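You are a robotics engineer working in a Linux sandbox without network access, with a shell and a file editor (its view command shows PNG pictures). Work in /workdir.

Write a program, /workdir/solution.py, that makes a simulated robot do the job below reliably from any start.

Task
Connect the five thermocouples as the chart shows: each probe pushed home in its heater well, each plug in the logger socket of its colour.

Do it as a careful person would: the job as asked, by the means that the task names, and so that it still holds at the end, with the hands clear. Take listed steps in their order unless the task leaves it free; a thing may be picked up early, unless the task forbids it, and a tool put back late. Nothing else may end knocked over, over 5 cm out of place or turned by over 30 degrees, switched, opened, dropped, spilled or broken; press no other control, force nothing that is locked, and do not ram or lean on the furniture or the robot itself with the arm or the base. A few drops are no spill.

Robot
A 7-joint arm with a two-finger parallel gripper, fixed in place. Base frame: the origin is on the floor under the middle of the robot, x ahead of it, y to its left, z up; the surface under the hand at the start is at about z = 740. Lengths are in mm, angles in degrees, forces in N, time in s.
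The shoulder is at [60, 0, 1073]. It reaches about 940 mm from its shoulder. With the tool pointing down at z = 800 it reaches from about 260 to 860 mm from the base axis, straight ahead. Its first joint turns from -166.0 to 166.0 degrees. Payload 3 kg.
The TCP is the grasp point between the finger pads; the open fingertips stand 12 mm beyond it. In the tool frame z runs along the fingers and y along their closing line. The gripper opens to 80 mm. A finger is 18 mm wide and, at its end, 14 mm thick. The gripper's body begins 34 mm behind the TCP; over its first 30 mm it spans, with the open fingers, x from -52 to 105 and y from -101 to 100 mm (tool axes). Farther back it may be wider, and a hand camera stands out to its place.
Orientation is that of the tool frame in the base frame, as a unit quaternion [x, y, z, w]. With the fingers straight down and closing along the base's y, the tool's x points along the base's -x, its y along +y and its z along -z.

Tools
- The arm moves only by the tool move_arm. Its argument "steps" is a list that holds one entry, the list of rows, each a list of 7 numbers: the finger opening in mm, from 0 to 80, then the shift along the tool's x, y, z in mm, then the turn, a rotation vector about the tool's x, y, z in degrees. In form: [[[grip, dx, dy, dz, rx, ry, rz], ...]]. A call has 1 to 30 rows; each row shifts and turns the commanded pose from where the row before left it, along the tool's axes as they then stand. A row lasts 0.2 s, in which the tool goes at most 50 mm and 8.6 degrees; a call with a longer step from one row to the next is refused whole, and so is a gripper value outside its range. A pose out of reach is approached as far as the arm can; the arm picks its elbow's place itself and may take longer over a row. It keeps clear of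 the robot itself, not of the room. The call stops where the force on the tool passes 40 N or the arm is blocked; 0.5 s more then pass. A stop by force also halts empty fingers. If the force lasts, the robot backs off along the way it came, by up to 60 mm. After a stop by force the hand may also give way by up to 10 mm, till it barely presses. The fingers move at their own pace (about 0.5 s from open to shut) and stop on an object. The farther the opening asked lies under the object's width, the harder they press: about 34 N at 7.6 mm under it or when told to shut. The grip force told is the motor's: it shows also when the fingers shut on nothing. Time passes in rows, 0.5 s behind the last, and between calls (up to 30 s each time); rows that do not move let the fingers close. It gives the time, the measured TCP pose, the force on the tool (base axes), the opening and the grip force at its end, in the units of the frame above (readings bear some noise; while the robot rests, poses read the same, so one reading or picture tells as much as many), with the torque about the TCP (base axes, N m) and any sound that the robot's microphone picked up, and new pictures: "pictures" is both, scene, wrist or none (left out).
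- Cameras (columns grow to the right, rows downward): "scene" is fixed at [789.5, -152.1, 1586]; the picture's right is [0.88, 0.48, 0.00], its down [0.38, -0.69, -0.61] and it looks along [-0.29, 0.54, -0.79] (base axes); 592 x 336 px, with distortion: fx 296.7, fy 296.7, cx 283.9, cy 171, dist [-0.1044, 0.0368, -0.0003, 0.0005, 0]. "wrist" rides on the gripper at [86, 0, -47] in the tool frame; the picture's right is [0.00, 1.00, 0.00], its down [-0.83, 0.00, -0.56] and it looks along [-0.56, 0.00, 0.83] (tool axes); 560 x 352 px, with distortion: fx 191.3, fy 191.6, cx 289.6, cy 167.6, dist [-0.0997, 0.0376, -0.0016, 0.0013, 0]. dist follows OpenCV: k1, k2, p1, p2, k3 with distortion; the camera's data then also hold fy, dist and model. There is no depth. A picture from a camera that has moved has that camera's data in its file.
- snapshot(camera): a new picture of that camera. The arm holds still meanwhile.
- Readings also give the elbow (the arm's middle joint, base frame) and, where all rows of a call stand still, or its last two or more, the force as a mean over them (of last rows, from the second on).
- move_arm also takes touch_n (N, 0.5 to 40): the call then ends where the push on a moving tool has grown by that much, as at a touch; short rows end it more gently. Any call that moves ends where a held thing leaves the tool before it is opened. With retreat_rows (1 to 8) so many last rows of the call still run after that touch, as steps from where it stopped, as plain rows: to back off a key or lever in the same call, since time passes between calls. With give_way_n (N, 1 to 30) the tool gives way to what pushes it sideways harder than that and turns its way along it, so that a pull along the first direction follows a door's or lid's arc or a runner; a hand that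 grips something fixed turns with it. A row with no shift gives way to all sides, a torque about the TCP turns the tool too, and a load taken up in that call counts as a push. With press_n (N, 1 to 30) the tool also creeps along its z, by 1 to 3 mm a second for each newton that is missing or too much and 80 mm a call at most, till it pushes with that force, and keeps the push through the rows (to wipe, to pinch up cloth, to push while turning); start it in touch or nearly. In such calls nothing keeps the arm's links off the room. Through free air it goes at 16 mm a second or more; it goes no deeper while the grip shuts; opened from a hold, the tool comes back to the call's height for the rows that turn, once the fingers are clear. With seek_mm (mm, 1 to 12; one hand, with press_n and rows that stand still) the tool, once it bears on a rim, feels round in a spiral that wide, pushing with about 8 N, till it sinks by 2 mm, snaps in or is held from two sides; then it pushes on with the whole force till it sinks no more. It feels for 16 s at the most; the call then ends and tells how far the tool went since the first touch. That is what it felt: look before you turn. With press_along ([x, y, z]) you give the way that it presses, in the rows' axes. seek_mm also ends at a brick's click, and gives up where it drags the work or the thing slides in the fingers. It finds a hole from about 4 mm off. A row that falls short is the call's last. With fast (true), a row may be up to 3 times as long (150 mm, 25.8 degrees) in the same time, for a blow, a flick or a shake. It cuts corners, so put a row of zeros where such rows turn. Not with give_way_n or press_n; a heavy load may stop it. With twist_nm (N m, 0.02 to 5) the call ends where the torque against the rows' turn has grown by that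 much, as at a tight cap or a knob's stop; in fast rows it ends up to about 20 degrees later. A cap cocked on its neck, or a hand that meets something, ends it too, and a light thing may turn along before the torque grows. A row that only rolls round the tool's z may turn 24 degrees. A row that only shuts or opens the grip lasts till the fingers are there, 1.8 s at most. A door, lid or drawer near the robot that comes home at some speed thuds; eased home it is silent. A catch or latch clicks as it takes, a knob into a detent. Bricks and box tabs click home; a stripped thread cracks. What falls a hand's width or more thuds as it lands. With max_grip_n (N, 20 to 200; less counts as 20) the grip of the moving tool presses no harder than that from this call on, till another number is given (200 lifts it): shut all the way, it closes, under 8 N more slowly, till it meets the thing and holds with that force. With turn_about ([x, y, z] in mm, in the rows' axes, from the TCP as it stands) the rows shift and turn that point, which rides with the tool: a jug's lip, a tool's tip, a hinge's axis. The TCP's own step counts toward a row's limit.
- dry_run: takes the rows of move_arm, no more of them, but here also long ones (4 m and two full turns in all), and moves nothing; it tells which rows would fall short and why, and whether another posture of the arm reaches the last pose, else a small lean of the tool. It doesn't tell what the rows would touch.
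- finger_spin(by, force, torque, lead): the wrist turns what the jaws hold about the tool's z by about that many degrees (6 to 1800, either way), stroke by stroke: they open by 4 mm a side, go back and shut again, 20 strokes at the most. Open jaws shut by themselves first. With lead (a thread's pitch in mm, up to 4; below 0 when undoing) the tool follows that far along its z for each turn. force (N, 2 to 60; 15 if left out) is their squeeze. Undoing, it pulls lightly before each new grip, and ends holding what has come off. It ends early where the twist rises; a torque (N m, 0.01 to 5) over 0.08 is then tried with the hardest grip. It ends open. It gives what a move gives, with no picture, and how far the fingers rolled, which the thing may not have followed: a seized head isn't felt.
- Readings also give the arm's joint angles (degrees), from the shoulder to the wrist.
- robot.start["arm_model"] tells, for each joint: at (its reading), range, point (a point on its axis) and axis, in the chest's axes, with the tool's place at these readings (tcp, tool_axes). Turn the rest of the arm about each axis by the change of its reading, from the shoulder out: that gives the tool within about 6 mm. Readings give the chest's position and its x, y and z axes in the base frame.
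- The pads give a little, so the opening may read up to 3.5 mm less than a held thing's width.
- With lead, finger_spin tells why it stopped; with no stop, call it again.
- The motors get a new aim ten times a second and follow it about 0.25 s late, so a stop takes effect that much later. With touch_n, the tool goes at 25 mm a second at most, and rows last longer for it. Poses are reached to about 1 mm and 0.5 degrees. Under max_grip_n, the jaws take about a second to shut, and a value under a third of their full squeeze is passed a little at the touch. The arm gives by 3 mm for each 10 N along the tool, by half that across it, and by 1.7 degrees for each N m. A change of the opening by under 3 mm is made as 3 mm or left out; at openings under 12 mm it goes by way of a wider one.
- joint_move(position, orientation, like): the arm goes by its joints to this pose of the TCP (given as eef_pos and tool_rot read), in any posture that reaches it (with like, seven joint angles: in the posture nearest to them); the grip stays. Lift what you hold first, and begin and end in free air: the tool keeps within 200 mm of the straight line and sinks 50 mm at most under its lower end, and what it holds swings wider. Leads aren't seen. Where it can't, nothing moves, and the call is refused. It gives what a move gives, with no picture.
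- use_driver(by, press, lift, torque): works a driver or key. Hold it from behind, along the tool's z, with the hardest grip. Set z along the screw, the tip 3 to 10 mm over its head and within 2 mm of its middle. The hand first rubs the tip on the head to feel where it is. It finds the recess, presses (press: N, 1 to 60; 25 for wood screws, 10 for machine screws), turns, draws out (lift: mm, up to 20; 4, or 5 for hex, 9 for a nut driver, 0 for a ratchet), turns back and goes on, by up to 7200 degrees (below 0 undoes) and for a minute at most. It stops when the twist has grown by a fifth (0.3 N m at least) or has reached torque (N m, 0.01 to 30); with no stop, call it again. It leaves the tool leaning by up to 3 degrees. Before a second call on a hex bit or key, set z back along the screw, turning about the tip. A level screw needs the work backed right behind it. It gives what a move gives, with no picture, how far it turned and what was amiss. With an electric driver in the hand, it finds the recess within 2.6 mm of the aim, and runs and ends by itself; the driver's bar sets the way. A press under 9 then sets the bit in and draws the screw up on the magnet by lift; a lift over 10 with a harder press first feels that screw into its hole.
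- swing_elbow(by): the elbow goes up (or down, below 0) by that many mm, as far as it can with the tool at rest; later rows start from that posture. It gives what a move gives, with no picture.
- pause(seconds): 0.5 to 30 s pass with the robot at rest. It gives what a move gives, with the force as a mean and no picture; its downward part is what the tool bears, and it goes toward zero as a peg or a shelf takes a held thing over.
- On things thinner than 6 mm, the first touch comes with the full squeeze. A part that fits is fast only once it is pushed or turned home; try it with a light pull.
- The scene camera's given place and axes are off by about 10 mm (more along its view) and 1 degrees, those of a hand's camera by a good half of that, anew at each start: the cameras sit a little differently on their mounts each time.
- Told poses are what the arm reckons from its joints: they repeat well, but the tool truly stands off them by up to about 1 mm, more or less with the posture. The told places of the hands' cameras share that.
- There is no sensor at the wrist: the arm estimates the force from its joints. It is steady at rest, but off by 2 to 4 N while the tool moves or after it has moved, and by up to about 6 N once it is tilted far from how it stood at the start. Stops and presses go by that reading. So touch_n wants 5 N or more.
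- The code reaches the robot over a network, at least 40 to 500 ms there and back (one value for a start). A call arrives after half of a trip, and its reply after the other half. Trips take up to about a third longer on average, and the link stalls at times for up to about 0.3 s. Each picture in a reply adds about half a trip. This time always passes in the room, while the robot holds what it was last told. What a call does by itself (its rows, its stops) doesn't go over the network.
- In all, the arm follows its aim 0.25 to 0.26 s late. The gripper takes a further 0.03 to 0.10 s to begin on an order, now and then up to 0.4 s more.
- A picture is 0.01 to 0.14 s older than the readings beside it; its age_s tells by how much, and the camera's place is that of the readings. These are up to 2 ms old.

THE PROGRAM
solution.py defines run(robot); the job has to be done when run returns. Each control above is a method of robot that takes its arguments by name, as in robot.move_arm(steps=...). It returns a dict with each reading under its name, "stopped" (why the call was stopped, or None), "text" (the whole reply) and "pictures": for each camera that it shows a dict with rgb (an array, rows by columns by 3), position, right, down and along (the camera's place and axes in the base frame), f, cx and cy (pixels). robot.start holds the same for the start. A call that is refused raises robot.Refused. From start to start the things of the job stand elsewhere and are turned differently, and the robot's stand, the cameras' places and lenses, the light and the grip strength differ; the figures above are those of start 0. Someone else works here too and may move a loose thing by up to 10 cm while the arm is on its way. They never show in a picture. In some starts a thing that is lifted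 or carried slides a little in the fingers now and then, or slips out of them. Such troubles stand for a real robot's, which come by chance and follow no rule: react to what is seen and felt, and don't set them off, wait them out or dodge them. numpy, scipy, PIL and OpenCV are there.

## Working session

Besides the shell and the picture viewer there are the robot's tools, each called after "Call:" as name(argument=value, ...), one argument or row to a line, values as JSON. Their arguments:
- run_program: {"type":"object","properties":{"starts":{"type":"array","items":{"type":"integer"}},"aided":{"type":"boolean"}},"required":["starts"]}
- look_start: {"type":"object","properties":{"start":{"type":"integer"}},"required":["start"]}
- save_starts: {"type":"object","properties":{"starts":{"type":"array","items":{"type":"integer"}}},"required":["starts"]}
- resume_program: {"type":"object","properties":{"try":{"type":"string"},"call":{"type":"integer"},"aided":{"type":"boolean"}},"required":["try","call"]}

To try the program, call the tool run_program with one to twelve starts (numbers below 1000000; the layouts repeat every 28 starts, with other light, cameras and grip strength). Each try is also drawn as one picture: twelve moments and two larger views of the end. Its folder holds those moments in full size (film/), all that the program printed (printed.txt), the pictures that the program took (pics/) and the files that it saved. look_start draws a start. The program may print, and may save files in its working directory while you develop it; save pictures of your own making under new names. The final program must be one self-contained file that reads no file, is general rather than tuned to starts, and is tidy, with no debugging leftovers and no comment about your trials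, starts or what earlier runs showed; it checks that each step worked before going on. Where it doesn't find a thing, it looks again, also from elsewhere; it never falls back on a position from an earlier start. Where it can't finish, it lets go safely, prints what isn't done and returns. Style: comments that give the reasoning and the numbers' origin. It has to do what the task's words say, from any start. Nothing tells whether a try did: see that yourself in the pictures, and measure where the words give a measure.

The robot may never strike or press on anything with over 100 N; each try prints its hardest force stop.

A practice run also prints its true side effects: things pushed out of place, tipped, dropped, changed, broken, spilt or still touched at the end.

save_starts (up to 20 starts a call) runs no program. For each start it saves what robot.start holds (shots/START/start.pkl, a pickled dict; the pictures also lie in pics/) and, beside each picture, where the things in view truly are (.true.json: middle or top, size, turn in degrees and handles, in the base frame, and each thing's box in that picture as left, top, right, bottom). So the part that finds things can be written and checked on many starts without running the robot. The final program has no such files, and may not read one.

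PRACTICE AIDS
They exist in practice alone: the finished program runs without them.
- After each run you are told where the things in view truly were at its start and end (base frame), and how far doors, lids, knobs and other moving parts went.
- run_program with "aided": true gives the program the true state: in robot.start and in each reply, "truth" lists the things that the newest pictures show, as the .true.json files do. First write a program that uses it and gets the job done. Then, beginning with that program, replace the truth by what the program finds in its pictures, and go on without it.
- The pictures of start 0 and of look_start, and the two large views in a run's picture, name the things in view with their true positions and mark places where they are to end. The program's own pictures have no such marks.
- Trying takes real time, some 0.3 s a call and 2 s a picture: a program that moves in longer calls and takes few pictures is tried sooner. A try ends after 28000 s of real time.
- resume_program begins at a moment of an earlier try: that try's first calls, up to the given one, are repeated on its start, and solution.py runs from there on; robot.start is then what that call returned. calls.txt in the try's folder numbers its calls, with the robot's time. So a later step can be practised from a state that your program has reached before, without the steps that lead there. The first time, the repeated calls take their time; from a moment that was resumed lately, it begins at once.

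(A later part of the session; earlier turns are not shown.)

```bash
cd /workdir/dev; python3 pf.py 42 172 list 0 999 | fold -w 4000 | cut -c1-3300
```

```text
Traceback (most recent call last):
  File "/workdir/dev/pf.py", line 37, in <module>
    b=pbench(run,st); lo,hi=map(int,sys.argv[4:6])
  File "/workdir/dev/pf.py", line 21, in pbench
    b=Bench(arm)
  File "/workdir/src/30_bench.py", line 193, in __init__
    self.measure(guess)
    ~~~~~~~~~~~~^^^^^^^
  File "/workdir/src/30_bench.py", line 224, in measure
    high = self.look_from(logger, (-130, 0, 330))
  File "/workdir/src/30_bench.py", line 220, in look_from
    return self.arm.look(stop)
           ~~~~~~~~~~~~~^^^^^^
  File "/workdir/dev/pf.py", line 19, in <lambda>
    arm.look=lambda *a:pview(run,st,next(it),arm.mount)
                       ~~~~~^^^^^^^^^^^^^^^^^^^^^^^^^^^
  File "/workdir/dev/pf.py", line 14, in pview
    d=pic(run,st,n); return View(d,mount,View(d).told@cam_in_tool().inverse(),opening)
                                                      ~~~~~~~~~~~^^
  File "/workdir/dev/pf.py", line 10, in cam_in_tool
    L=pickle.load(open('/workdir/runs/033_start12/log.pkl','rb')); r=L[2][2]; p=dict(r['pictures']['wrist'],rgb=np.zeros((2,2,3)))
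                  ~~~~^^^^^^^^^^^^^^^^^^^^^^^^^^^^^^^^^^^^^^^^^^
FileNotFoundError: [Errno 2] No such file or directory: '/workdir/runs/033_start12/log.pkl'
```

```bash
cd /workdir/dev; sed -i 's/033_start12/040_start517/' pf.py; python3 pf.py 42 172 list 0 999 | tr ' ' '\n' | awk -F'[][,]' '$4<150 && $4>0 {printf "%s ", $0}' | cut -c1-2000
```

```text
5[-56,0,133] 8[-48,-24,133] 10[-46,26,133] 33[156,199,78] 40[-82,148,53] 45[-83,149,79] 53[-81,134,69] 59[-54,47,44] 61[-48,46,44] 68[-19,46,98] 75[-37,-194,70] 81[-56,-47,46] 82[-51,-48,45] 89[-40,-49,97] 102[-50,-237,68] 107[-101,-279,45] 113[-101,-280,71] 119[41,289,69] 127[-53,-94,42] 128[-50,-94,43] 135[-18,-95,97] 145[49,356,74] 150[97,296,50] 155[86,277,70] 161[98,300,69] 168[-54,0,43] 169[-50,-1,44] 175[-18,-1,97] 185[124,-331,71] 190[77,-302,46] 195[58,-316,67] 201[78,-300,69] 206[-55,94,43] 208[-49,93,43] 214[-18,93,99] 229[30,-262,68] 234[-101,-259,43] 239[-102,-259,70] 244[-100,-255,72] 264[22,305,71] 283[1,180,72] 288[-121,239,47] 294[-121,239,80] 300[-122,238,71] 322[-55,-171,77] 328[-58,-206,54] 332[-52,-223,75] 338[-64,-197,71] 360[146,231,70] 366[135,279,46] 370[113,274,67] 376[136,279,71] 399[25,-114,130] 404[-80,65,127] 407[23,-113,109] 411[24,-116,131] 425[24,-107,129] 430[-14,148,127] 433[25,-106,108] 437[23,-109,130] 454[29,-94,130] 459[-78,71,127] 462[28,-93,107] 466[30,-95,132] 480[33,-79,129] 485[9,55,131] 487[31,-77,106] 492[33,-80,132] 501[35,-57,129] 506[-9,58,131] 508[35,-58,107] 512[35,-57,132] 
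```

```bash
cd /workdir/dev; python3 pf.py 42 172 list 140 410 | tr ' ' '\n' | cut -d'[' -f1 | tr '\n' ' '; rm -f ../v/a.png; python3 pf.py 42 172 3 0.95 119 143 159 175 262 281 336 358 374
```

```text
145 150 155 156 157 158 161 168 169 175 176 177 179 185 190 195 196 197 198 201 206 208 214 215 216 217 218 221 222 223 229 234 239 240 241 242 244 251 252 258 259 260 261 264 271 272 274 275 276 277 283 288 294 295 296 297 300 307 308 313 314 315 316 322 328 332 333 334 335 338 345 346 351 352 353 354 360 366 370 371 372 373 376 384 385 390 391 392 393 399 404 407 Traceback (most recent call last):
  File "/workdir/dev/pf.py", line 42, in <module>
    im=cv2.resize(bgr(pic(run,st,n)['rgb']),None,fx=k,fy=k,interpolation=cv2.INTER_CUBIC); cv2.putText(im,f'{st}:{n}',(4,16),0,.55,(0,0,255),2); ims.append(im)
                      ~~~^^^^^^^^^^
  File "/workdir/dev/pf.py", line 6, in pic
    d=json.load(open(f+'.json')); d['rgb']=cv2.imread(f+'.png')[...,::-1].copy(); return d
                ~~~~^^^^^^^^^^^
FileNotFoundError: [Errno 2] No such file or directory: '/workdir/runs/042_start172/pics/143_wrist.json'
```

```bash
cd /workdir; cmp solution.py dev/final_c.py && echo same; wc -l solution.py; ls; ls tries 2>/dev/null | tail -15
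```

```text
same
2069 solution.py
dev
pics
runs
shots
solution.py
src
start0
v
```

```bash
cd /workdir/dev; cat pf.py; cat build.sh; cat final.py
```

```text
from off import *
import os,types
def pics(run,st): return sorted(int(os.path.basename(f).split('_')[0]) for f in glob.glob(f'/workdir/runs/{run:03d}_start{st}/pics/*_wrist.png'))
def pic(run,st,n,cam='wrist'):
    f=f'/workdir/runs/{run:03d}_start{st}/pics/{n:03d}_{cam}'
    d=json.load(open(f+'.json')); d['rgb']=cv2.imread(f+'.png')[...,::-1].copy(); return d
_c={}
def cam_in_tool():
    if not _c:
        L=pickle.load(open('/workdir/runs/040_start517/log.pkl','rb')); r=L[2][2]; p=dict(r['pictures']['wrist'],rgb=np.zeros((2,2,3)))
        _c[0]=pose_of(r).inverse()@View(p).told
    return _c[0]
def pview(run,st,n,mount=None,opening=80):
    d=pic(run,st,n); return View(d,mount,View(d).told@cam_in_tool().inverse(),opening)
def pbench(run,st):
    f=f'/workdir/dev/cache/p{run}_{st}.pkl'
    if not os.path.exists(f):
        it=iter(pics(run,st)[1:]); arm=types.SimpleNamespace(mount=Pose(np.zeros(3),np.eye(3)),can_follow=lambda *a:True)
        arm.look=lambda *a:pview(run,st,next(it),arm.mount)
        arm.robot=types.SimpleNamespace(start=dict(pictures={c:pic(run,st,0,c) for c in('wrist','scene')}))
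        b=Bench(arm)
        pickle.dump({k:(v.p,v.R) if isinstance(v,Pose) else v for k,v in dict(logger=b.logger,heater=b.heater,chart=b.chart,socket_of=b.socket_of,well_of=b.well_of,mount=arm.mount,grey=b.grey).items()},open(f,'wb'))
    return types.SimpleNamespace(**{k:Pose(*v) if isinstance(v,tuple) else v for k,v in pickle.load(open(f,'rb')).items()})
def pstate(run,st,n,seated=()):
    b=pbench(run,st); idx=[i for i in pics(run,st) if i<=n][-3:]
    sc=Scene([Sight(pview(run,st,i,b.mount),b) for i in idx],b); room=Room(b)
    for k in seated: room.seated[k]=room.seat(*k)
    for key in itertools.product(COLOURS,(PLUG,PROBE)):
        if key not in room.seated:
            p=sc.find(*key)
            if p: p.free=sc.free_length(p); room.loose[key]=p
    P=sc.sights[-1].view.tool
    return b,sc,room,(P,winding(P))
if __name__=='__main__':
    run,st=int(sys.argv[1]),int(sys.argv[2])
    if sys.argv[3]=='list':
        b=pbench(run,st); lo,hi=map(int,sys.argv[4:6])
        print(' '.join('%d%s'%(n,str(b.logger.to_local(pview(run,st,n).tool.p).round().astype(int).tolist()).replace(' ','')) for n in pics(run,st) if lo<=n<=hi))
    else:
        cols,k=int(sys.argv[3]),float(sys.argv[4]); ims=[]
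        for n in map(int,sys.argv[5:]):
            im=cv2.resize(bgr(pic(run,st,n)['rgb']),None,fx=k,fy=k,interpolation=cv2.INTER_CUBIC); cv2.putText(im,f'{st}:{n}',(4,16),0,.55,(0,0,255),2); ims.append(im)
        while len(ims)%cols: ims.append(ims[0]*0)
        cv2.imwrite('/workdir/v/a.png',np.vstack([np.hstack(ims[i:i+cols]) for i in range(0,len(ims),cols)]))
#!/bin/sh
cd /workdir && cat src/*.py $@ dev/dbg.py > solution.py && python3 -m py_compile solution.py && rm -rf __pycache__
import glob,re,sys,ast
s=''.join(open(f).read() for f in sorted(glob.glob('/workdir/src/*.py')))
s=re.sub(r'^ *debug\(.*\)\n','',s,flags=re.M)
s=s.replace(', pictures=SPARE','').replace('pictures=PICTURES','pictures="wrist"')
assert not re.search(r'debug|truly\(|PICTURES|SPARE|"truth"',s)
ast.parse(s)
for i,l in enumerate(s.split('\n'),1):
    if len(l)>120: print(i,len(l),l.strip()[:140])
open(sys.argv[1],'w').write(s)
```

```bash
cd /workdir; cmp solution.py dev/final_c.py && echo same; ls runs/042_start172; cat runs/042_start172/printed.txt | head -60
```

```text
same
calls.txt
film
film.png
pics
printed.txt
solution.py
blue probe: the hand was stopped in row 6: the force on the tool changed by as much as was asked; the commanded pose now lies on the row's line, as far along as the tool got
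blue probe: the hand was stopped in row 13: the force on the tool changed by as much as was asked; the commanded pose now lies on the row's line, as far along as the tool got
blue probe: the hand was stopped in row 16: the force on the tool changed by as much as was asked; the commanded pose now lies on the row's line, as far along as the tool got
blue probe: the hand was stopped in row 5: the force on the tool passed its limit at 48 N (the readings are from after the stop); the commanded pose is now the measured one
blue probe: the hand was stopped in row 12: the force on the tool changed by as much as was asked; the commanded pose now lies on the row's line, as far along as the tool got
blue probe: the hand was stopped in row 10: the force on the tool changed by as much as was asked; the commanded pose now lies on the row's line, as far along as the tool got
blue probe: the hand was stopped in row 8: the force on the tool changed by as much as was asked; the commanded pose now lies on the row's line, as far along as the tool got
Not home: blue probe
```

```bash
cd /workdir/dev; rm -f ../v/a.png; python3 pf.py 42 172 3 0.95 119 145 168 175 258 264 271 272 274
```

```text
(no output)
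```

View /workdir/v/a.png

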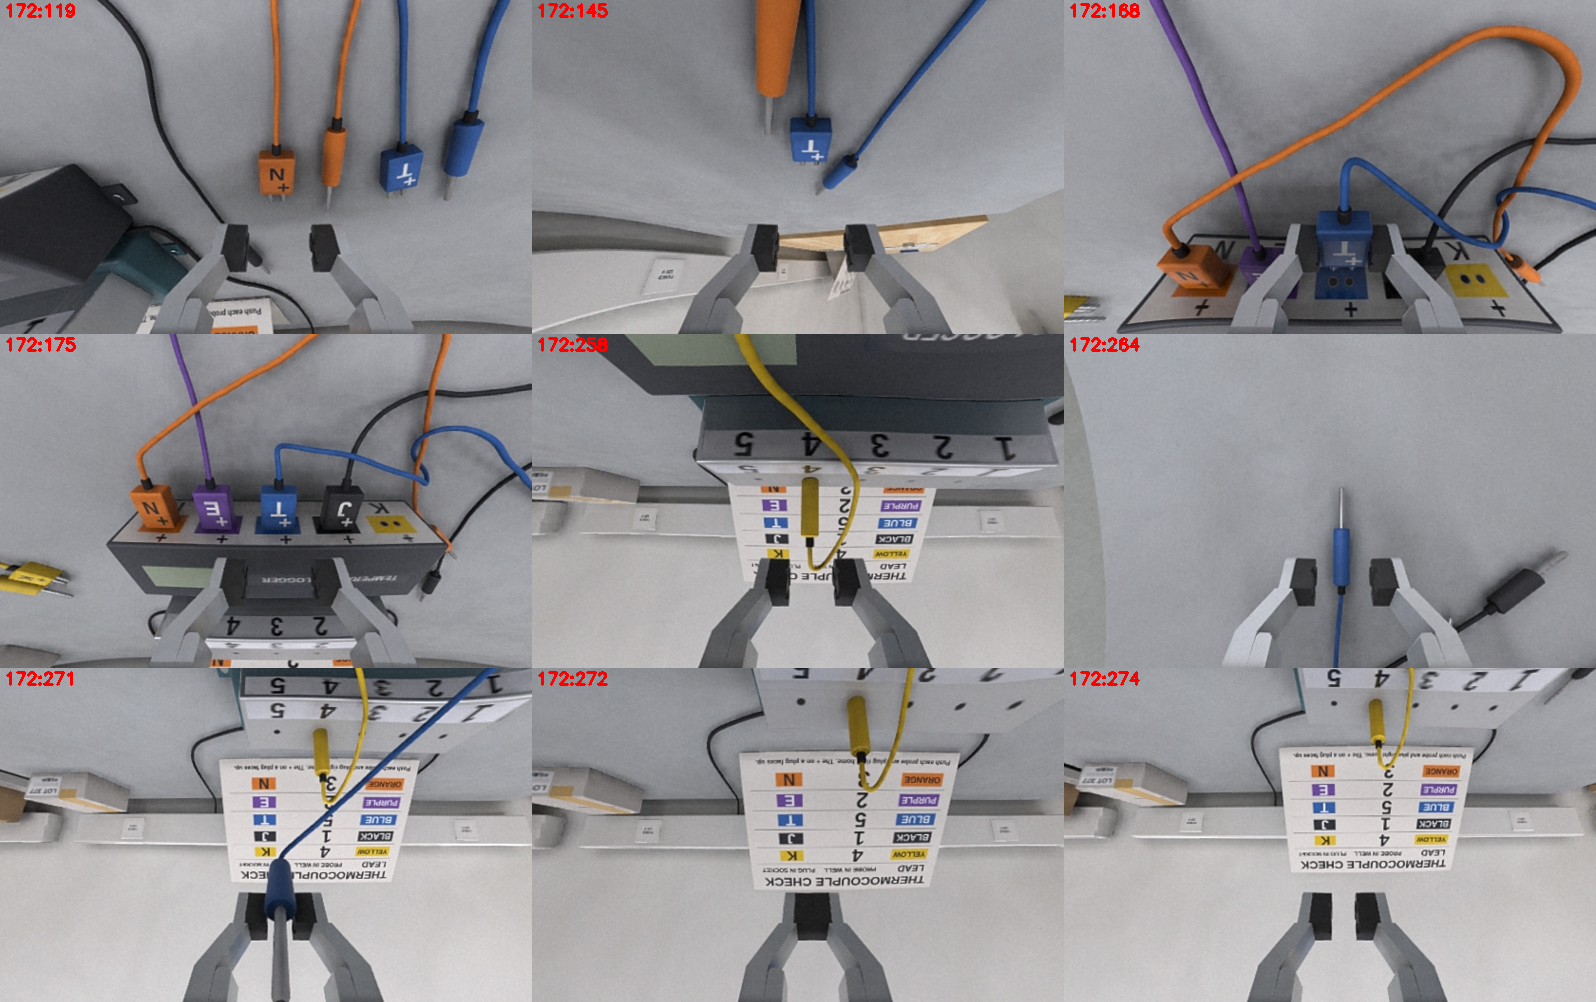

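```bash
cd /workdir/dev; python3 pf.py 42 172 list 110 180; sed -n 118,176p ../runs/042_start172/calls.txt | cut -c1-150
```

```text
113[-101,-280,71] 114[-61,288,263] 115[38,358,204] 117[17,238,202] 119[41,289,69] 127[-53,-94,42] 128[-50,-94,43] 135[-18,-95,97] 136[-45,380,264] 137[47,445,203] 138[36,331,204] 145[49,356,74] 150[97,296,50] 155[86,277,70] 156[-5,300,264] 157[94,369,203] 158[74,250,203] 161[98,300,69] 168[-54,0,43] 169[-50,-1,44] 175[-18,-1,97] 176[23,-328,264] 177[62,-362,203] 179[102,-278,203]
118 366.2 s move_arm
119 367.3 s move_arm
120 369.4 s move_arm
121 374.6 s move_arm
122 375.9 s move_arm
123 378.2 s move_arm
124 379.2 s move_arm
125 381.3 s move_arm
126 385.3 s move_arm
127 387.8 s move_arm
128 390.0 s move_arm
129 397.9 s dry_run
130 401.4 s move_arm
131 404.1 s move_arm
132 406.4 s move_arm
133 407.5 s move_arm
134 409.6 s move_arm
135 433.0 s move_arm
136 437.2 s move_arm
137 438.1 s move_arm
138 439.5 s move_arm
139 442.1 s move_arm
140 445.1 s move_arm
141 447.6 s move_arm
142 449.1 s move_arm
143 451.2 s move_arm
144 455.1 s move_arm
145 457.4 s move_arm
146 459.6 s move_arm
147 468.2 s dry_run
148 468.4 s dry_run
149 468.6 s dry_run
150 468.8 s dry_run
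151 469.4 s dry_run
152 472.6 s move_arm
153 475.2 s move_arm
154 477.5 s move_arm
155 478.5 s move_arm
156 480.6 s move_arm
157 484.7 s move_arm
158 486.1 s move_arm
159 488.4 s move_arm
160 489.4 s move_arm
161 491.5 s move_arm
162 494.9 s move_arm
163 497.3 s move_arm
164 499.6 s move_arm
165 512.2 s dry_run
166 515.3 s move_arm
167 517.8 s move_arm
168 520.1 s move_arm
169 521.2 s move_arm
170 523.2 s move_arm
171 545.0 s move_arm
172 546.0 s move_arm
173 547.2 s move_arm
174 549.9 s move_arm
175 552.2 s move_arm
176 555.3 s move_arm
```

```bash
cd /workdir; cat src/60_job.py
```

```text
# ---------------------------------------------------------------- the job

MAX_STEPS, MAX_ROUNDS = 6, 3
MAX_OUT = {PLUG: 1.25, PROBE: 2.0}     # twice the error of measuring how far a part stands out
SNAG_FORCE = 14.0          # well over the 6 N by which the reading drifts
FIRST_PUSH, FULL_PUSH = 22.0, 30.0     # enough for most push fits, and for the tightest, which take 25 N
SWINGS = (100, 0, 100, 0, -100, 0)     # turns to reseat a probe with; 100 keeps the wrist within its range
# How a nose may be off: (in the plane between the pads, across it, the pitch
# that a plug then has). A hole takes it from about 1.2 mm and 5 degrees off.
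# A plug either has pivoted about its middle, or it lay propped on its pins.
TOUCHES = ([(0, 0, 0), (-2, 0, -6), (2, 0, 4), (-4, 0, -11), (4, 0, 7), (-4.5, 0, -19), (-6, 0, -12), (6, 0, 11)]
           + [(swung, sideways, 2 * swung) for swung in (-1, 1) for sideways in (1.7, -1.7)]
           + [(-8, 0, -15), (8, 0, 15), (-10, 0, -18), (10, 0, 18)])


class Snag(Trouble):
    """The lead is caught or hemmed in; the others have to go first."""


class Job:
    def __init__(self, arm):
        self.arm = arm
        self.bench = Bench(arm)
        self.room = Room(self.bench)
        self.held = None       # the Part in the fingers, posed in the tool frame
        self.taken = None      # the Grasp that picked it up
        self.failed = []       # Grasps that caught nothing, or the wrong thing
        self.unsure = set()    # parts that are in their seats, but maybe not home
        self.swings = {}       # for each seated part, the turns left to reseat it with

    # -- getting about

    def go(self, *path, **options):
        stopped = self.arm.move(*path, **options)
        if stopped:
            raise (Snag if "touch_n" in options else Trouble)("the hand was " + str(stopped))

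    def route(self, goal):
        return self.room.route(self.arm.here, goal, max(self.arm.opening, self.arm.grip), self.held)

    def arrive(self, path, **options):
        """Follows a path, takes a picture and checks that the hand got there."""
        self.go(*path, settle=2, pictures=PICTURES, **options)
        miss = path[-1][0].inverse() @ self.arm.pose
        if np.linalg.norm(miss.p) > 8 or np.linalg.norm(turn_vector(miss.R)) > 4:
            raise Trouble("the arm fell short")

    # -- looking

    def sight(self):
        return Sight(self.arm.view(), self.bench)

    def views(self, eyes):
        """The scene from these camera places, of which the first is high up."""
        arm, sights = self.arm, []
        arm.grip = 80.0
        for eye in eyes:
            pose = camera_pose(eye, azimuth_of(self.bench.logger.x))
            outward = unit((pose.p - SHOULDER) * [1, 1, 0])
            distance = (pose.p - SHOULDER) @ outward
            stop = upright_stop(pose.p + outward * max(330 - distance, 0), winding(pose))
            self.go(*self.route(stop), settle=2, pictures="wrist")
            if not sights and arm.askew:
                arm.repose(*stop)
                arm.look()
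            sights.append(self.sight())
        return Scene(sights, self.bench)

    def over_heater(self):
        return self.views([self.bench.logger.at(0, v, 270) for v in (-60, 60)])

    def survey(self, centre):
        """Three views of a place, none from straight above it, where the
        ceiling light glares on the plugs. Notes the loose parts they show."""
        logger = self.bench.logger
        side = self.room.side(centre)
        scene = self.views([centre * [1, 1, 0] + logger.R @ [-back, side * out, TABLE_Z + height]
                            for back, out, height in ((190, 0, 310), (90, 70, 250), (110, -50, 250))])
        for key in itertools.product(COLOURS, (PLUG, PROBE)):
            if key not in self.room.seated:
                part, known = scene.find(*key), self.room.loose.get(key)
                if known is not None and np.linalg.norm(known.pose.p - centre) < 200:
                    del self.room.loose[key]
                # A poor match does not oust what was seen somewhere else.
                if (part is not None and np.linalg.norm(part.pose.p - centre) < 330
                        and (part.match > 0.65 or key not in self.room.loose)):
                    part.free = scene.free_length(part)
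                    self.room.loose[key] = part
        return scene

    def locate(self, colour, shape):
        """Looks where the part was last seen, then all round the logger."""
        key, logger = (colour, shape), self.bench.logger
        places = [logger.at(u, v, 0) for u, v in ((0, 0), (60, 280), (60, -280), (150, 440), (150, -440))]
        for _ in range(8):
            known = self.room.loose.get(key)
            if known is None and not places:
                break
            centre = known.pose.p if known else places.pop(0)
            scene = self.survey(centre)
            part = self.room.loose.get(key)
            if part is not None and np.linalg.norm(part.pose.p - centre) < 130:
                return part, scene
        raise Trouble("it is nowhere to be seen")

    # -- taking and leaving

    def untried(self, grasps):
        """The first few grasps that have not failed before."""
        return itertools.islice((g for g in grasps if not any(map(g.resembles, self.failed))), 10)

    def can_reach(self, grasp, part=None, put=None):
        """Whether the arm really gets to a grasp, and with the part to its
        seat or to the Grasp that puts it down."""
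        room, lifted = self.room, grasp.raised(HOVER)
        try:
            path = self.route(lifted) + [grasp.pose, lifted]
            if put is not None:
                path += room.route(lifted, put.raised(HOVER), grasp.width, as_held(part, grasp.pose)) + [put.pose]
            elif part is not None:
                held = as_held(part, grasp.pose)
                path += room.delivery(lifted, held) + [room.seat(*part.key).pose @ held.pose.inverse()]
        except Trouble:
            return False
        return self.arm.can_follow(*path)

    def hover(self, grasp):
        arm, pose = self.arm, grasp.pose
        path = self.route(grasp.raised(HOVER))
        # Fingers that point away from the robot bend the wrist back to its
        # limit, unless the forearm is rolled over first.
        away = wrap(azimuth_of(pose.z) - azimuth_of(pose.p - SHOULDER))
        if angle_between(pose.z, -UP) > 40 and abs(away) < 45 and np.linalg.norm(pose.p - SHOULDER) < 830:
            high, heading = grasp.raised(TABLE_Z + 230 - pose.p[2])
            if arm.repose(high, heading, 135 if heading < azimuth_of(pose.p - SHOULDER) else -135):
                path = [grasp.raised(HOVER)]
        arm.grip = grasp.opening
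        self.arrive(path)

    def lower(self, pose, feel=False):
        """Down to a pose, the last of the way gently; False if something is in
        the way. To feel for the table it aims 5 mm lower: the arm gives 3 mm
        before it senses 10 N."""
        stopped = self.arm.move(pose.shifted(UP * 18), step=5, touch_n=12)
        if not stopped:
            stopped = self.arm.move(pose.shifted(-UP * 5 * feel), step=2.5, touch_n=9)
        down = self.arm.pose.p[2] < pose.p[2] + 4.5
        if stopped:
            self.arm.move(self.arm.pose.shifted(UP * 0.6))
        return down

    def take(self, part, grasp):
        """Picks a part up and lifts it."""
        arm = self.arm
        self.failed.append(grasp)
        self.hover(grasp)
        # It may have been moved since the survey, so it is measured afresh.
        now = fit_part([self.sight()], part, (6, 6, 0.3, 0.01, 10 if part.tilt > 1 else 0.3, 10), (9, 6, 3, 2))
        shift = now.pose.p - part.pose.p
        skew = wrap(azimuth_of(now.pose.x) - azimuth_of(part.pose.x))
        debug("hover", round(now.match, 2), shift.round(1), round(skew, 1))
        pose = upright(now.pose.p * [1, 1, 0], skew) @ grasp.pose.shifted(-part.pose.p * [1, 1, 0])
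        if (now.match < 0.4 or np.linalg.norm(shift) > 6 or abs(skew) > 12
                or not self.room.fits(pose, grasp.opening, self.room.fixed, 1, -1)):
            raise Trouble("it is not where it was seen")
        self.close(grasp.moved(pose), now)
        self.go(arm.pose.shifted(UP * HOVER), step=12, settle=2, pictures=SPARE)
        self.check_grip()
        self.failed.pop()
        debug("held", truly(arm, self.held, True))

    def close(self, grasp, part):
        """From above a grasp, down and onto the part."""
        if not self.lower(grasp.pose):
            raise Trouble("the fingers did not get all the way down")
        self.arm.set_grip(0, pictures=SPARE)
        self.taken = grasp.moved(self.arm.pose)
        self.check_grip()
        self.held = as_held(part, self.arm.pose)

    def check_grip(self):
        # The pads give by up to 3.5 mm.
        if not -4 < self.arm.opening - self.taken.width < 1.5:
            raise Trouble(f"the fingers are {self.arm.opening:.1f} mm apart")

    def put_down(self, grasp):
        self.arrive(self.route(grasp.raised(30)), step=20, touch_n=SNAG_FORCE)
        self.lower(grasp.pose)
        self.let_go(grasp.opening)

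    def let_go(self, opening):
        self.held = None
        self.arm.set_grip(opening)
        self.arm.move(self.arm.pose.shifted(-self.arm.pose.z * HOVER), step=12, settle=2, pictures=PICTURES)

    def recover(self):
        """Empties the hand, if possible where it took its load, and raises it."""
        arm = self.arm
        if self.held is not None and arm.opening > 1:
            heading, lean = heading_and_lean(self.taken.pose.R)
            try:
                # The very same pose may need a posture that the arm has left since.
                for swing, share in itertools.product((0, 30, -30, 60), (1, 0.6)):
                    axes = turn(UP * swing) @ turn(share * lean) @ tool_axes(heading)
                    back = self.taken.moved(Pose(self.taken.pose.p + UP, axes))
                    if (self.room.fits(back.pose, back.opening, self.room.fixed, 1, -1)
                            and arm.can_follow(*self.route(back.raised(30)), back.pose)):
                        return self.put_down(back)
            except Trouble as trouble:
                print("while laying it back:", trouble)
            below = [arm.pose.shifted(-UP * drop) for drop in span(0, max(arm.pose.p[2] - TABLE_Z - 16, 5), 5)]
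            arm.move(*itertools.takewhile(lambda pose: self.room.fits(pose, arm.opening, self.room.solids(self.held)),
                                          below), touch_n=9)
        self.let_go(min(arm.opening + 12, 80) if arm.grip == 0 else arm.grip)

    # -- making a part handy

    def shift(self, part, scene, grasps):
        """Lays a part down where it is handy; False if it cannot be taken."""
        grasps = list(itertools.islice(filter(self.can_reach, self.untried(grasps)), 4))
        solids = self.room.solids(part)
        levelling = turn(unit(np.cross(UP, part.pose.x)) * (90 - angle_between(part.pose.x, UP)))
        for laid, change in itertools.islice(self.room.resting_places(part, scene), 25 if grasps else 0):
            for grasp in grasps:
                # The part squares up to the fingers, so their skew counts as turned already.
                skew = wrap(4 * (winding(grasp.pose) - azimuth_of(part.pose.x))) / 4
                middle = laid.pose.p * [1, 1, 0] + UP * (part.pose.p[2] - underside(part) + TABLE_Z + 1)
                motion = Pose(middle, turn(UP * (change - skew)) @ levelling)
                put = grasp.moved(motion @ grasp.pose.shifted(-part.pose.p))
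                if (self.room.allows(put, solids) and abs(winding(put.pose) - winding(grasp.pose)) < 185
                        and self.can_reach(grasp, part, put)):
                    debug("shift", self.bench.logger.to_local(laid.pose.p).round(), change, "w", grasp.width)
                    self.take(part, grasp)
                    self.put_down(put)
                    self.room.loose[part.key] = laid
                    self.room.laid.setdefault(part.key, []).append(laid.pose.p)
                    return True
        return False

    def tow(self, part, scene):
        """Draws a part out by its cable; False if that cannot be done."""
        plans = (plan for plan in self.room.tows(part, scene) if not any(map(plan[0].resembles, self.failed)))
        for grasp, pull, laid in itertools.islice(plans, 6):
            if self.can_reach(grasp):
                self.failed.append(grasp)
                debug("tow", self.bench.logger.to_local(grasp.pose.p).round(), (pull @ self.bench.logger.R).round())
                self.hover(grasp)
                if self.lower(grasp.pose, feel=True):
                    self.arm.set_grip(0)
                if not 0.5 < self.arm.opening < 5:
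                    raise Trouble("the fingers missed the cable")
                start = self.arm.pose.shifted(UP * TOW_HEIGHT)
                self.room.loose[part.key] = laid
                self.arm.move(start, start.shifted(pull), step=5, touch_n=12)
                self.let_go(grasp.opening)
                return True
        return False

    def nudge(self, part):
        """Shoves a part out of a tight spot; False if that cannot be done."""
        plans = (plan for alone in (True, False) for plan in self.room.nudges(part, alone)
                 if not any(map(plan[0].resembles, self.failed)))
        for grasp, push in itertools.islice(plans, 6):
            if self.can_reach(grasp):
                self.failed.append(grasp)
                debug("nudge", self.bench.logger.to_local(grasp.pose.p).round(), (push @ self.bench.logger.R).round())
                self.hover(grasp)
                if self.lower(grasp.pose):
                    self.arm.move(grasp.pose.shifted(push), step=5, touch_n=10)
                self.let_go(grasp.opening)
                return True
        return False

    def free(self, part, scene):
        """Does the least disturbing thing that makes a part handier."""
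        def shift_cleanly(one):
            return not one.covered and self.shift(one, scene, self.room.grasps(moving_grasps, one, scene))

        if not (any(map(shift_cleanly, [part] + self.room.neighbours(part))) or self.tow(part, scene)
                or self.shift(part, scene, self.room.grasps(moving_grasps, part)) or self.nudge(part)):
            raise Snag("there is no way to take it")

    # -- seating

    def depth(self, seat):
        """How far the held part still is from home."""
        return float((seat.pose.p - (self.arm.pose @ self.held.pose).p) @ seat.pose.x)

    def entries(self, seat, home):
        """Gets the nose into its hole, and yields the pose to push on to.

        A part pivots easily between the pads, so its nose may be off in the
        plane between them, and rubbing it about would only pivot it more.
        It is set down lightly at one place after another instead."""
        arm, way, nose = self.arm, seat.pose.x, seat.shape.nose
< truncated lines 296-310 >
...ung, sideways, round(nose - self.depth(seat), 1), (arm.force @ seat.pose.R).round(1))
            if self.depth(seat) < 0.7 * nose:
                yield aim
            self.go(arm.pose.shifted(-way * max(nose + 4 - self.depth(seat), 3)), step=4)

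    def press_down(self, force):
        """Presses a probe home. Under a downward push the arm bends outward,
        which wedges a probe in its well unless the hand gives way."""
        self.arm.move(settle=11, press_n=force, give_way_n=4, press_along=(-UP @ self.arm.pose.R).tolist())
        debug("pressed", self.arm.pose.p[2], self.arm.force, "snap" * ("snap" in self.arm.heard))

    def push(self, home, seat):
        """Pushes the held part on till it snaps home and lets go; False if it jams."""
        arm = self.arm
        beyond = home.shifted(seat.pose.x * 24)      # the arm gives up to 21 mm under the full push
        bears = arm.move(beyond, step=1.5, touch_n=FIRST_PUSH, pictures=SPARE)
        short = self.depth(seat)
        debug("pushed", round(short, 1), (self.arm.force @ seat.pose.R).round(1), "snap" * ("snap" in arm.heard))
        # A probe also snaps in on top of a cable, 3.5 mm short.
        on_cable = seat.shape is PROBE and "snap" in arm.heard and 2.6 < short < 5.5
        if seat.shape is PLUG:
            # It may snap in a millimetre short, so it gets the full force in any case.
            arm.move(beyond, step=1.5, touch_n=FULL_PUSH + 3)
            debug("pushed", round(self.depth(seat), 1), (self.arm.force @ seat.pose.R).round(1), "snap" * ("snap" in arm.heard))
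        elif bears:
            # No harder than it takes, as a weak grip slides down the handle.
            for force in (FIRST_PUSH, FULL_PUSH):
                if "snap" not in arm.heard and self.depth(seat) > -2:
                    self.press_down(force)
        if "snap" not in arm.heard and self.depth(seat) > 5:
            return False
        self.unsure.discard(seat.key)
        if "snap" not in arm.heard or on_cable:
            self.unsure.add(seat.key)
        self.room.note_seated(seat)
        self.let_go(2 * seat.shape.half[1] + 9)
        return True

    def insert(self, seat, approach=()):
        home, nose = seat.pose @ self.held.pose.inverse(), seat.shape.nose
        before = home.shifted(-seat.pose.x * (nose + 14))
        self.go(*(approach or [before]), step=10, touch_n=SNAG_FORCE, pictures=PICTURES)
        self.arm.heard.discard("snap")
        if not any(self.push(aim, seat) for aim in itertools.islice(self.entries(seat, home), 3)):
            self.arm.move(self.arm.pose.shifted(-seat.pose.x * nose), before, step=4)
            raise Trouble("it does not go in")

    def seat(self, part, grasp):
        seat = self.room.seat(*part.key)
        self.room.origins[part.key] = part.pose.p
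        self.take(part, grasp)
        self.arrive(self.room.delivery(self.arm.here, self.held), step=20, touch_n=SNAG_FORCE)
        debug("held", truly(self.arm, self.held, True))
        # A cable that a probe's tip pushed ahead would end up under its handle,
        # so it passes over all of them and comes down behind them.
        behind = (seat.pose @ self.held.pose.inverse()).shifted(self.bench.heater.x * 8 + UP * PROBE.nose)
        self.insert(seat, [behind.shifted(UP * height) for height in (LOOP_HEIGHT, 6) if part.shape is PROBE])
        # A probe's cable curls round behind it, away from the side that it came from.
        self.swings[seat.key] = [self.room.side(part.pose.p) * swing for swing in SWINGS]
        self.settle(seat)

    def standing_out(self, seat):
        """How far a part stands out of its seat, seen from where the hand is
        after letting it go; None if it is not there."""
        if seat.shape is PLUG:
            pose = Pose(seat.pose.p + UP * (HOVER + 8), tool_axes(azimuth_of(seat.pose.x)))
        else:
            axes = tool_axes(azimuth_of(self.bench.heater.x), PROBE_LEAN)
            pose = Pose(seat.pose.p - (HOVER + 15) * axes[:, 2], axes)
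        found = None
        for aside in (0, 25, -25):
            stop = pose.shifted(aside * pose.y + abs(aside) * UP)
            if np.linalg.norm(self.arm.pose.p - stop.p) > 22:
                self.arrive(self.route((stop, winding(stop))))
            sight = self.sight()
            out = sight.probe_out(seat) if seat.shape is PROBE else Scene([sight], self.bench).plug_out(seat)
            debug("out", out and round(out, 1), truly(self.arm, seat))
            found = found if out is None else out
            # A cable across the view may hide the part, or make it look far out.
            if out is not None and out < 6:
                break
        return found

    def rake(self, seat):
        """Draws the held probe out and leads its tip round the well, just
        above the block. A cable stays about where it is pushed."""
        heater = self.bench.heater
        middle = (seat.pose @ self.held.pose.inverse()).shifted(UP * (PROBE.nose + 2))
        self.go(middle, step=2.5, settle=2, give_way_n=8)
        # At 22 mm the handle still clears the next probe.
        spiral = [middle.shifted(heater.R @ level(angle) * 22 * min(angle / 180, 1)) for angle in span(0, 540, 30)]
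        self.arm.move(*spiral, middle, step=12, touch_n=9, pictures=PICTURES)

    def reseat(self, seat, swing, out=0.0):
        """Draws a part back and pushes it home again. With a swing, a probe is
        turned meanwhile, which moves its own cable aside; without, it rakes
        away what lies round its well."""
        arm, plug = self.arm, seat.shape is PLUG
        heading = azimuth_of((self.bench.logger if plug else self.bench.heater).x)
        part = Part(*seat.key, seat.pose.shifted(-seat.pose.x * out))
        # So high on a handle, the palm clears the cables of the other probes.
        grasp = Grasp(Pose(part.pose.p + UP * (7 if plug else 18), tool_axes(heading)),
                      2 * seat.shape.half[1] + 11, 2 * seat.shape.half[1])
        if arm.askew:
            self.over_heater()
        self.hover(grasp)
        self.close(grasp, part)
        if plug or not swing:
            heard = set(arm.heard)
            # The arm gives up to 8 mm before the push fit does.
            if plug:
                self.go(arm.pose.shifted(-seat.pose.x * 20), step=2)
            else:
                self.rake(seat)
            arm.heard = heard
            del self.room.seated[seat.key]
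            return self.insert(seat)
        lifted = arm.pose.shifted(UP * np.clip(13 - out, 0, 9))
        arm.move(lifted, (Pose(lifted.p, tool_axes(heading + swing)), heading + swing),
                 step=2, swing=6, twist_nm=1.0, settle=2, pictures=SPARE)
        self.check_grip()
        self.press_down(FULL_PUSH)
        self.unsure.discard(seat.key)      # it was not out far enough to snap again
        self.let_go(grasp.opening)

    def settle(self, seat):
        """Makes sure that a part is home: it also snaps in on top of a cable,
        and then stands out by 3 mm."""
        swings = self.swings.setdefault(seat.key, list(SWINGS))
        while True:
            out = self.standing_out(seat)
            if out is None:
                del self.room.seated[seat.key]
                self.unsure.discard(seat.key)
                raise Trouble("it is not in its seat")
            if out < MAX_OUT[seat.shape] and seat.key not in self.unsure:
                return
            self.unsure.add(seat.key)
            if not swings:
                return
            self.reseat(seat, swings.pop(0), max(out, 0.0))

    # -- the order of work

    def take_stock(self):
        """The colours in the order of plugging: on each side from the logger
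        outward, so that each cable is laid on top of those before it."""
        logger, outward = self.bench.logger, dict.fromkeys(COLOURS, 999.0)
        for side in (-1, 1):
            self.survey(logger.at(60, side * 280, 0))
        for (colour, shape), part in self.room.loose.items():
            if shape is PLUG:
                # Both the plug and the stretch of cable behind it count; to the left is above 0.
                leg = logger.to_local(part.pose.p - np.outer(span(0, CABLE_LENGTH / 2, 10), part.pose.x))
                distances = np.linalg.norm(leg - [-90, 0, 0], axis=1)
                # A plug under the next lead, some 100 mm on, would be threaded through it, so it waits.
                outward[colour] = np.copysign((distances[0] + distances.min()) / 2 + 100 * part.covered, leg[0, 1])
        debug("outward", {k: round(v) for k, v in outward.items()})

        def urgency(colour):
            # Between the sides: a cable to an outer well passes the inner ones, so its probe should come later.
            beyond = sum(other / outward[colour] > 1 for other in outward.values())
            return beyond, abs(self.bench.well_of[colour] - 2)

        return sorted(COLOURS, key=urgency, reverse=True)

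    def advance(self, key, steps, misses):
        """One step with a part: seats it, or else makes it handy."""
        seat = self.room.seat(*key)
        try:
            part, scene = self.locate(*key)
        except Trouble:
            # It may have stayed in its seat when something went wrong there.
            if key not in self.room.origins or self.standing_out(seat) is None:
                raise
            self.room.note_seated(seat)
            self.unsure.add(key)
            return self.settle(seat)
        debug("==", part.colour, part.shape.name, self.bench.logger.to_local(part.pose.p).round(), round(wrap(azimuth_of(part.pose.x) - azimuth_of(self.bench.logger.x))), round(part.match, 2), "free", part.free, truly(self.arm, part))
        if np.linalg.norm(part.pose.p - seat.pose.p) < 10:      # a cable only hid it
            return self.room.note_seated(seat)
        # Three misses in a row mean that something unseen is in the way where it lies.
        if misses > 2 and (self.nudge(part) or self.tow(part, scene)):
            return
        # A tilt is seen only roughly, so at first such a part is laid flat.
        if (not part.covered and part.tilt < 7 + 5 * steps
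                and (part.shape is PROBE or scene.imprint(part) > MIN_IMPRINT)):
            # If two moves have not freed it, a kink keeps its own cable near; the grip tells whether that is caught.
            for grasp in self.untried(self.room.grasps(working_grasps, part, scene if steps < 2 else None)):
                if self.can_reach(grasp, part):
                    return self.seat(part, grasp)
        self.free(part, scene)

    def make_way(self, key):
        """Parks a probe that a later cable would sweep into the logger's corner."""
        known = self.room.loose.get(key)
        # Its own plug may have dragged it by some 150 mm since it was seen.
        if known is not None and self.room.swept().query(known.pose.p)[0] < 150:
            part, scene = self.locate(*key)
            gap = self.room.swept().query(part.pose.to_world([[0, 0, 0], [55, 0, 0]]))[0].min()
            debug("==", part.colour, "park", self.bench.logger.to_local(part.pose.p).round(), round(wrap(azimuth_of(part.pose.x) - azimuth_of(self.bench.logger.x))), round(part.match, 2), "free", part.free, "gap", round(gap))
            # Carried over a lead that lies on its cable, it would get linked with it.
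            if gap < SWEEP_GAP / 2 and not PROBE.nose + PROBE.half[0] < part.free < FREE_ENOUGH:
                self.shift(part, scene, self.room.grasps(moving_grasps, part, scene))

    def attempt(self, key, action, *arguments):
        """Returns what went wrong, or None."""
        try:
            action(*arguments)
        except Trouble as trouble:
            print(f"{key[0]} {key[1].name}: {trouble}")
            self.recover()
            return trouble
        return None

    def connect(self, key):
        misses = 0
        for steps in range(MAX_STEPS):
            if key in self.room.seated or (steps > 1 and key not in self.room.loose):
                return
            trouble = self.attempt(key, self.advance, key, steps, misses)
            # A part may slip out by chance; that points to a snag only if the step before failed, too.
            if isinstance(trouble, Snag) and (misses or "left the tool" not in str(trouble)):
                return self.room.snagged.add(key)
            misses = misses + 1 if trouble else 0

    def inspect(self):
        """Looks everything over from above, as later work may have pulled on
        a lead; returns the seated parts that need a closer look."""
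        logger = self.bench.logger
        front = self.views([logger.at(*eye) for eye in ((-130, 0, 310), (-110, 60, 230), (-110, -60, 230))])
        back = self.over_heater()
        amiss, popped = [], "pop" in self.arm.heard      # the sound of a push fit coming out
        self.arm.heard.clear()
        for key, seat in self.room.seated.items():
            outs = [front.plug_out(seat)] if seat.shape is PLUG else [s.probe_out(seat) for s in back.sights]
            debug("inspect", key[0], key[1].name, outs)
            if popped or key in self.unsure or not any(out is not None and out < MAX_OUT[seat.shape] for out in outs):
                amiss.append(seat)
        return amiss

    def undone(self):
        return [key for key in itertools.product(COLOURS, (PLUG, PROBE))
                if key not in self.room.seated or key in self.unsure]

    def work(self):
        """All plugs go first, as a connected lead hangs across the sockets
        beside its own. The probes go in reverse, so no two cables get linked."""
        order = self.take_stock()
        for _ in range(MAX_ROUNDS):
            self.failed.clear()
            # What fails at first may work once the other leads have gone, hence twice.
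            for colour in 2 * order:
                if colour in self.room.unplugged():
                    self.connect((colour, PLUG))
                    if colour not in self.room.unplugged():
                        self.attempt((colour, PROBE), self.make_way, (colour, PROBE))
            for colour in 2 * [colour for colour, shape in reversed(self.room.seated) if shape is PLUG]:
                self.connect((colour, PROBE))
            for seat in self.inspect():
                self.attempt(seat.key, self.settle, seat)
            if not self.undone():
                break
        self.views([self.bench.logger.at(-150, 0, 330)])


def run(robot):
    try:
        job = Job(Arm(robot))
    except Trouble as trouble:
        return print("Nothing is connected:", trouble)
    try:
        job.work()
    except Exception as fault:      # whatever it is, the hand must not be left holding a lead
        print("Giving up:", repr(fault))
        job.recover()
    undone = [f"{colour} {shape.name}" for colour, shape in job.undone()]
    print("Not home: " + ", ".join(undone) if undone else "All five thermocouples are connected.")
```

```bash
cd /workdir/dev; rm -f ../v/a.png; python3 pf.py 42 172 3 0.95 117 119 127 135 136 137 138 145 150 155 156 158
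```

```text
(no output)
```

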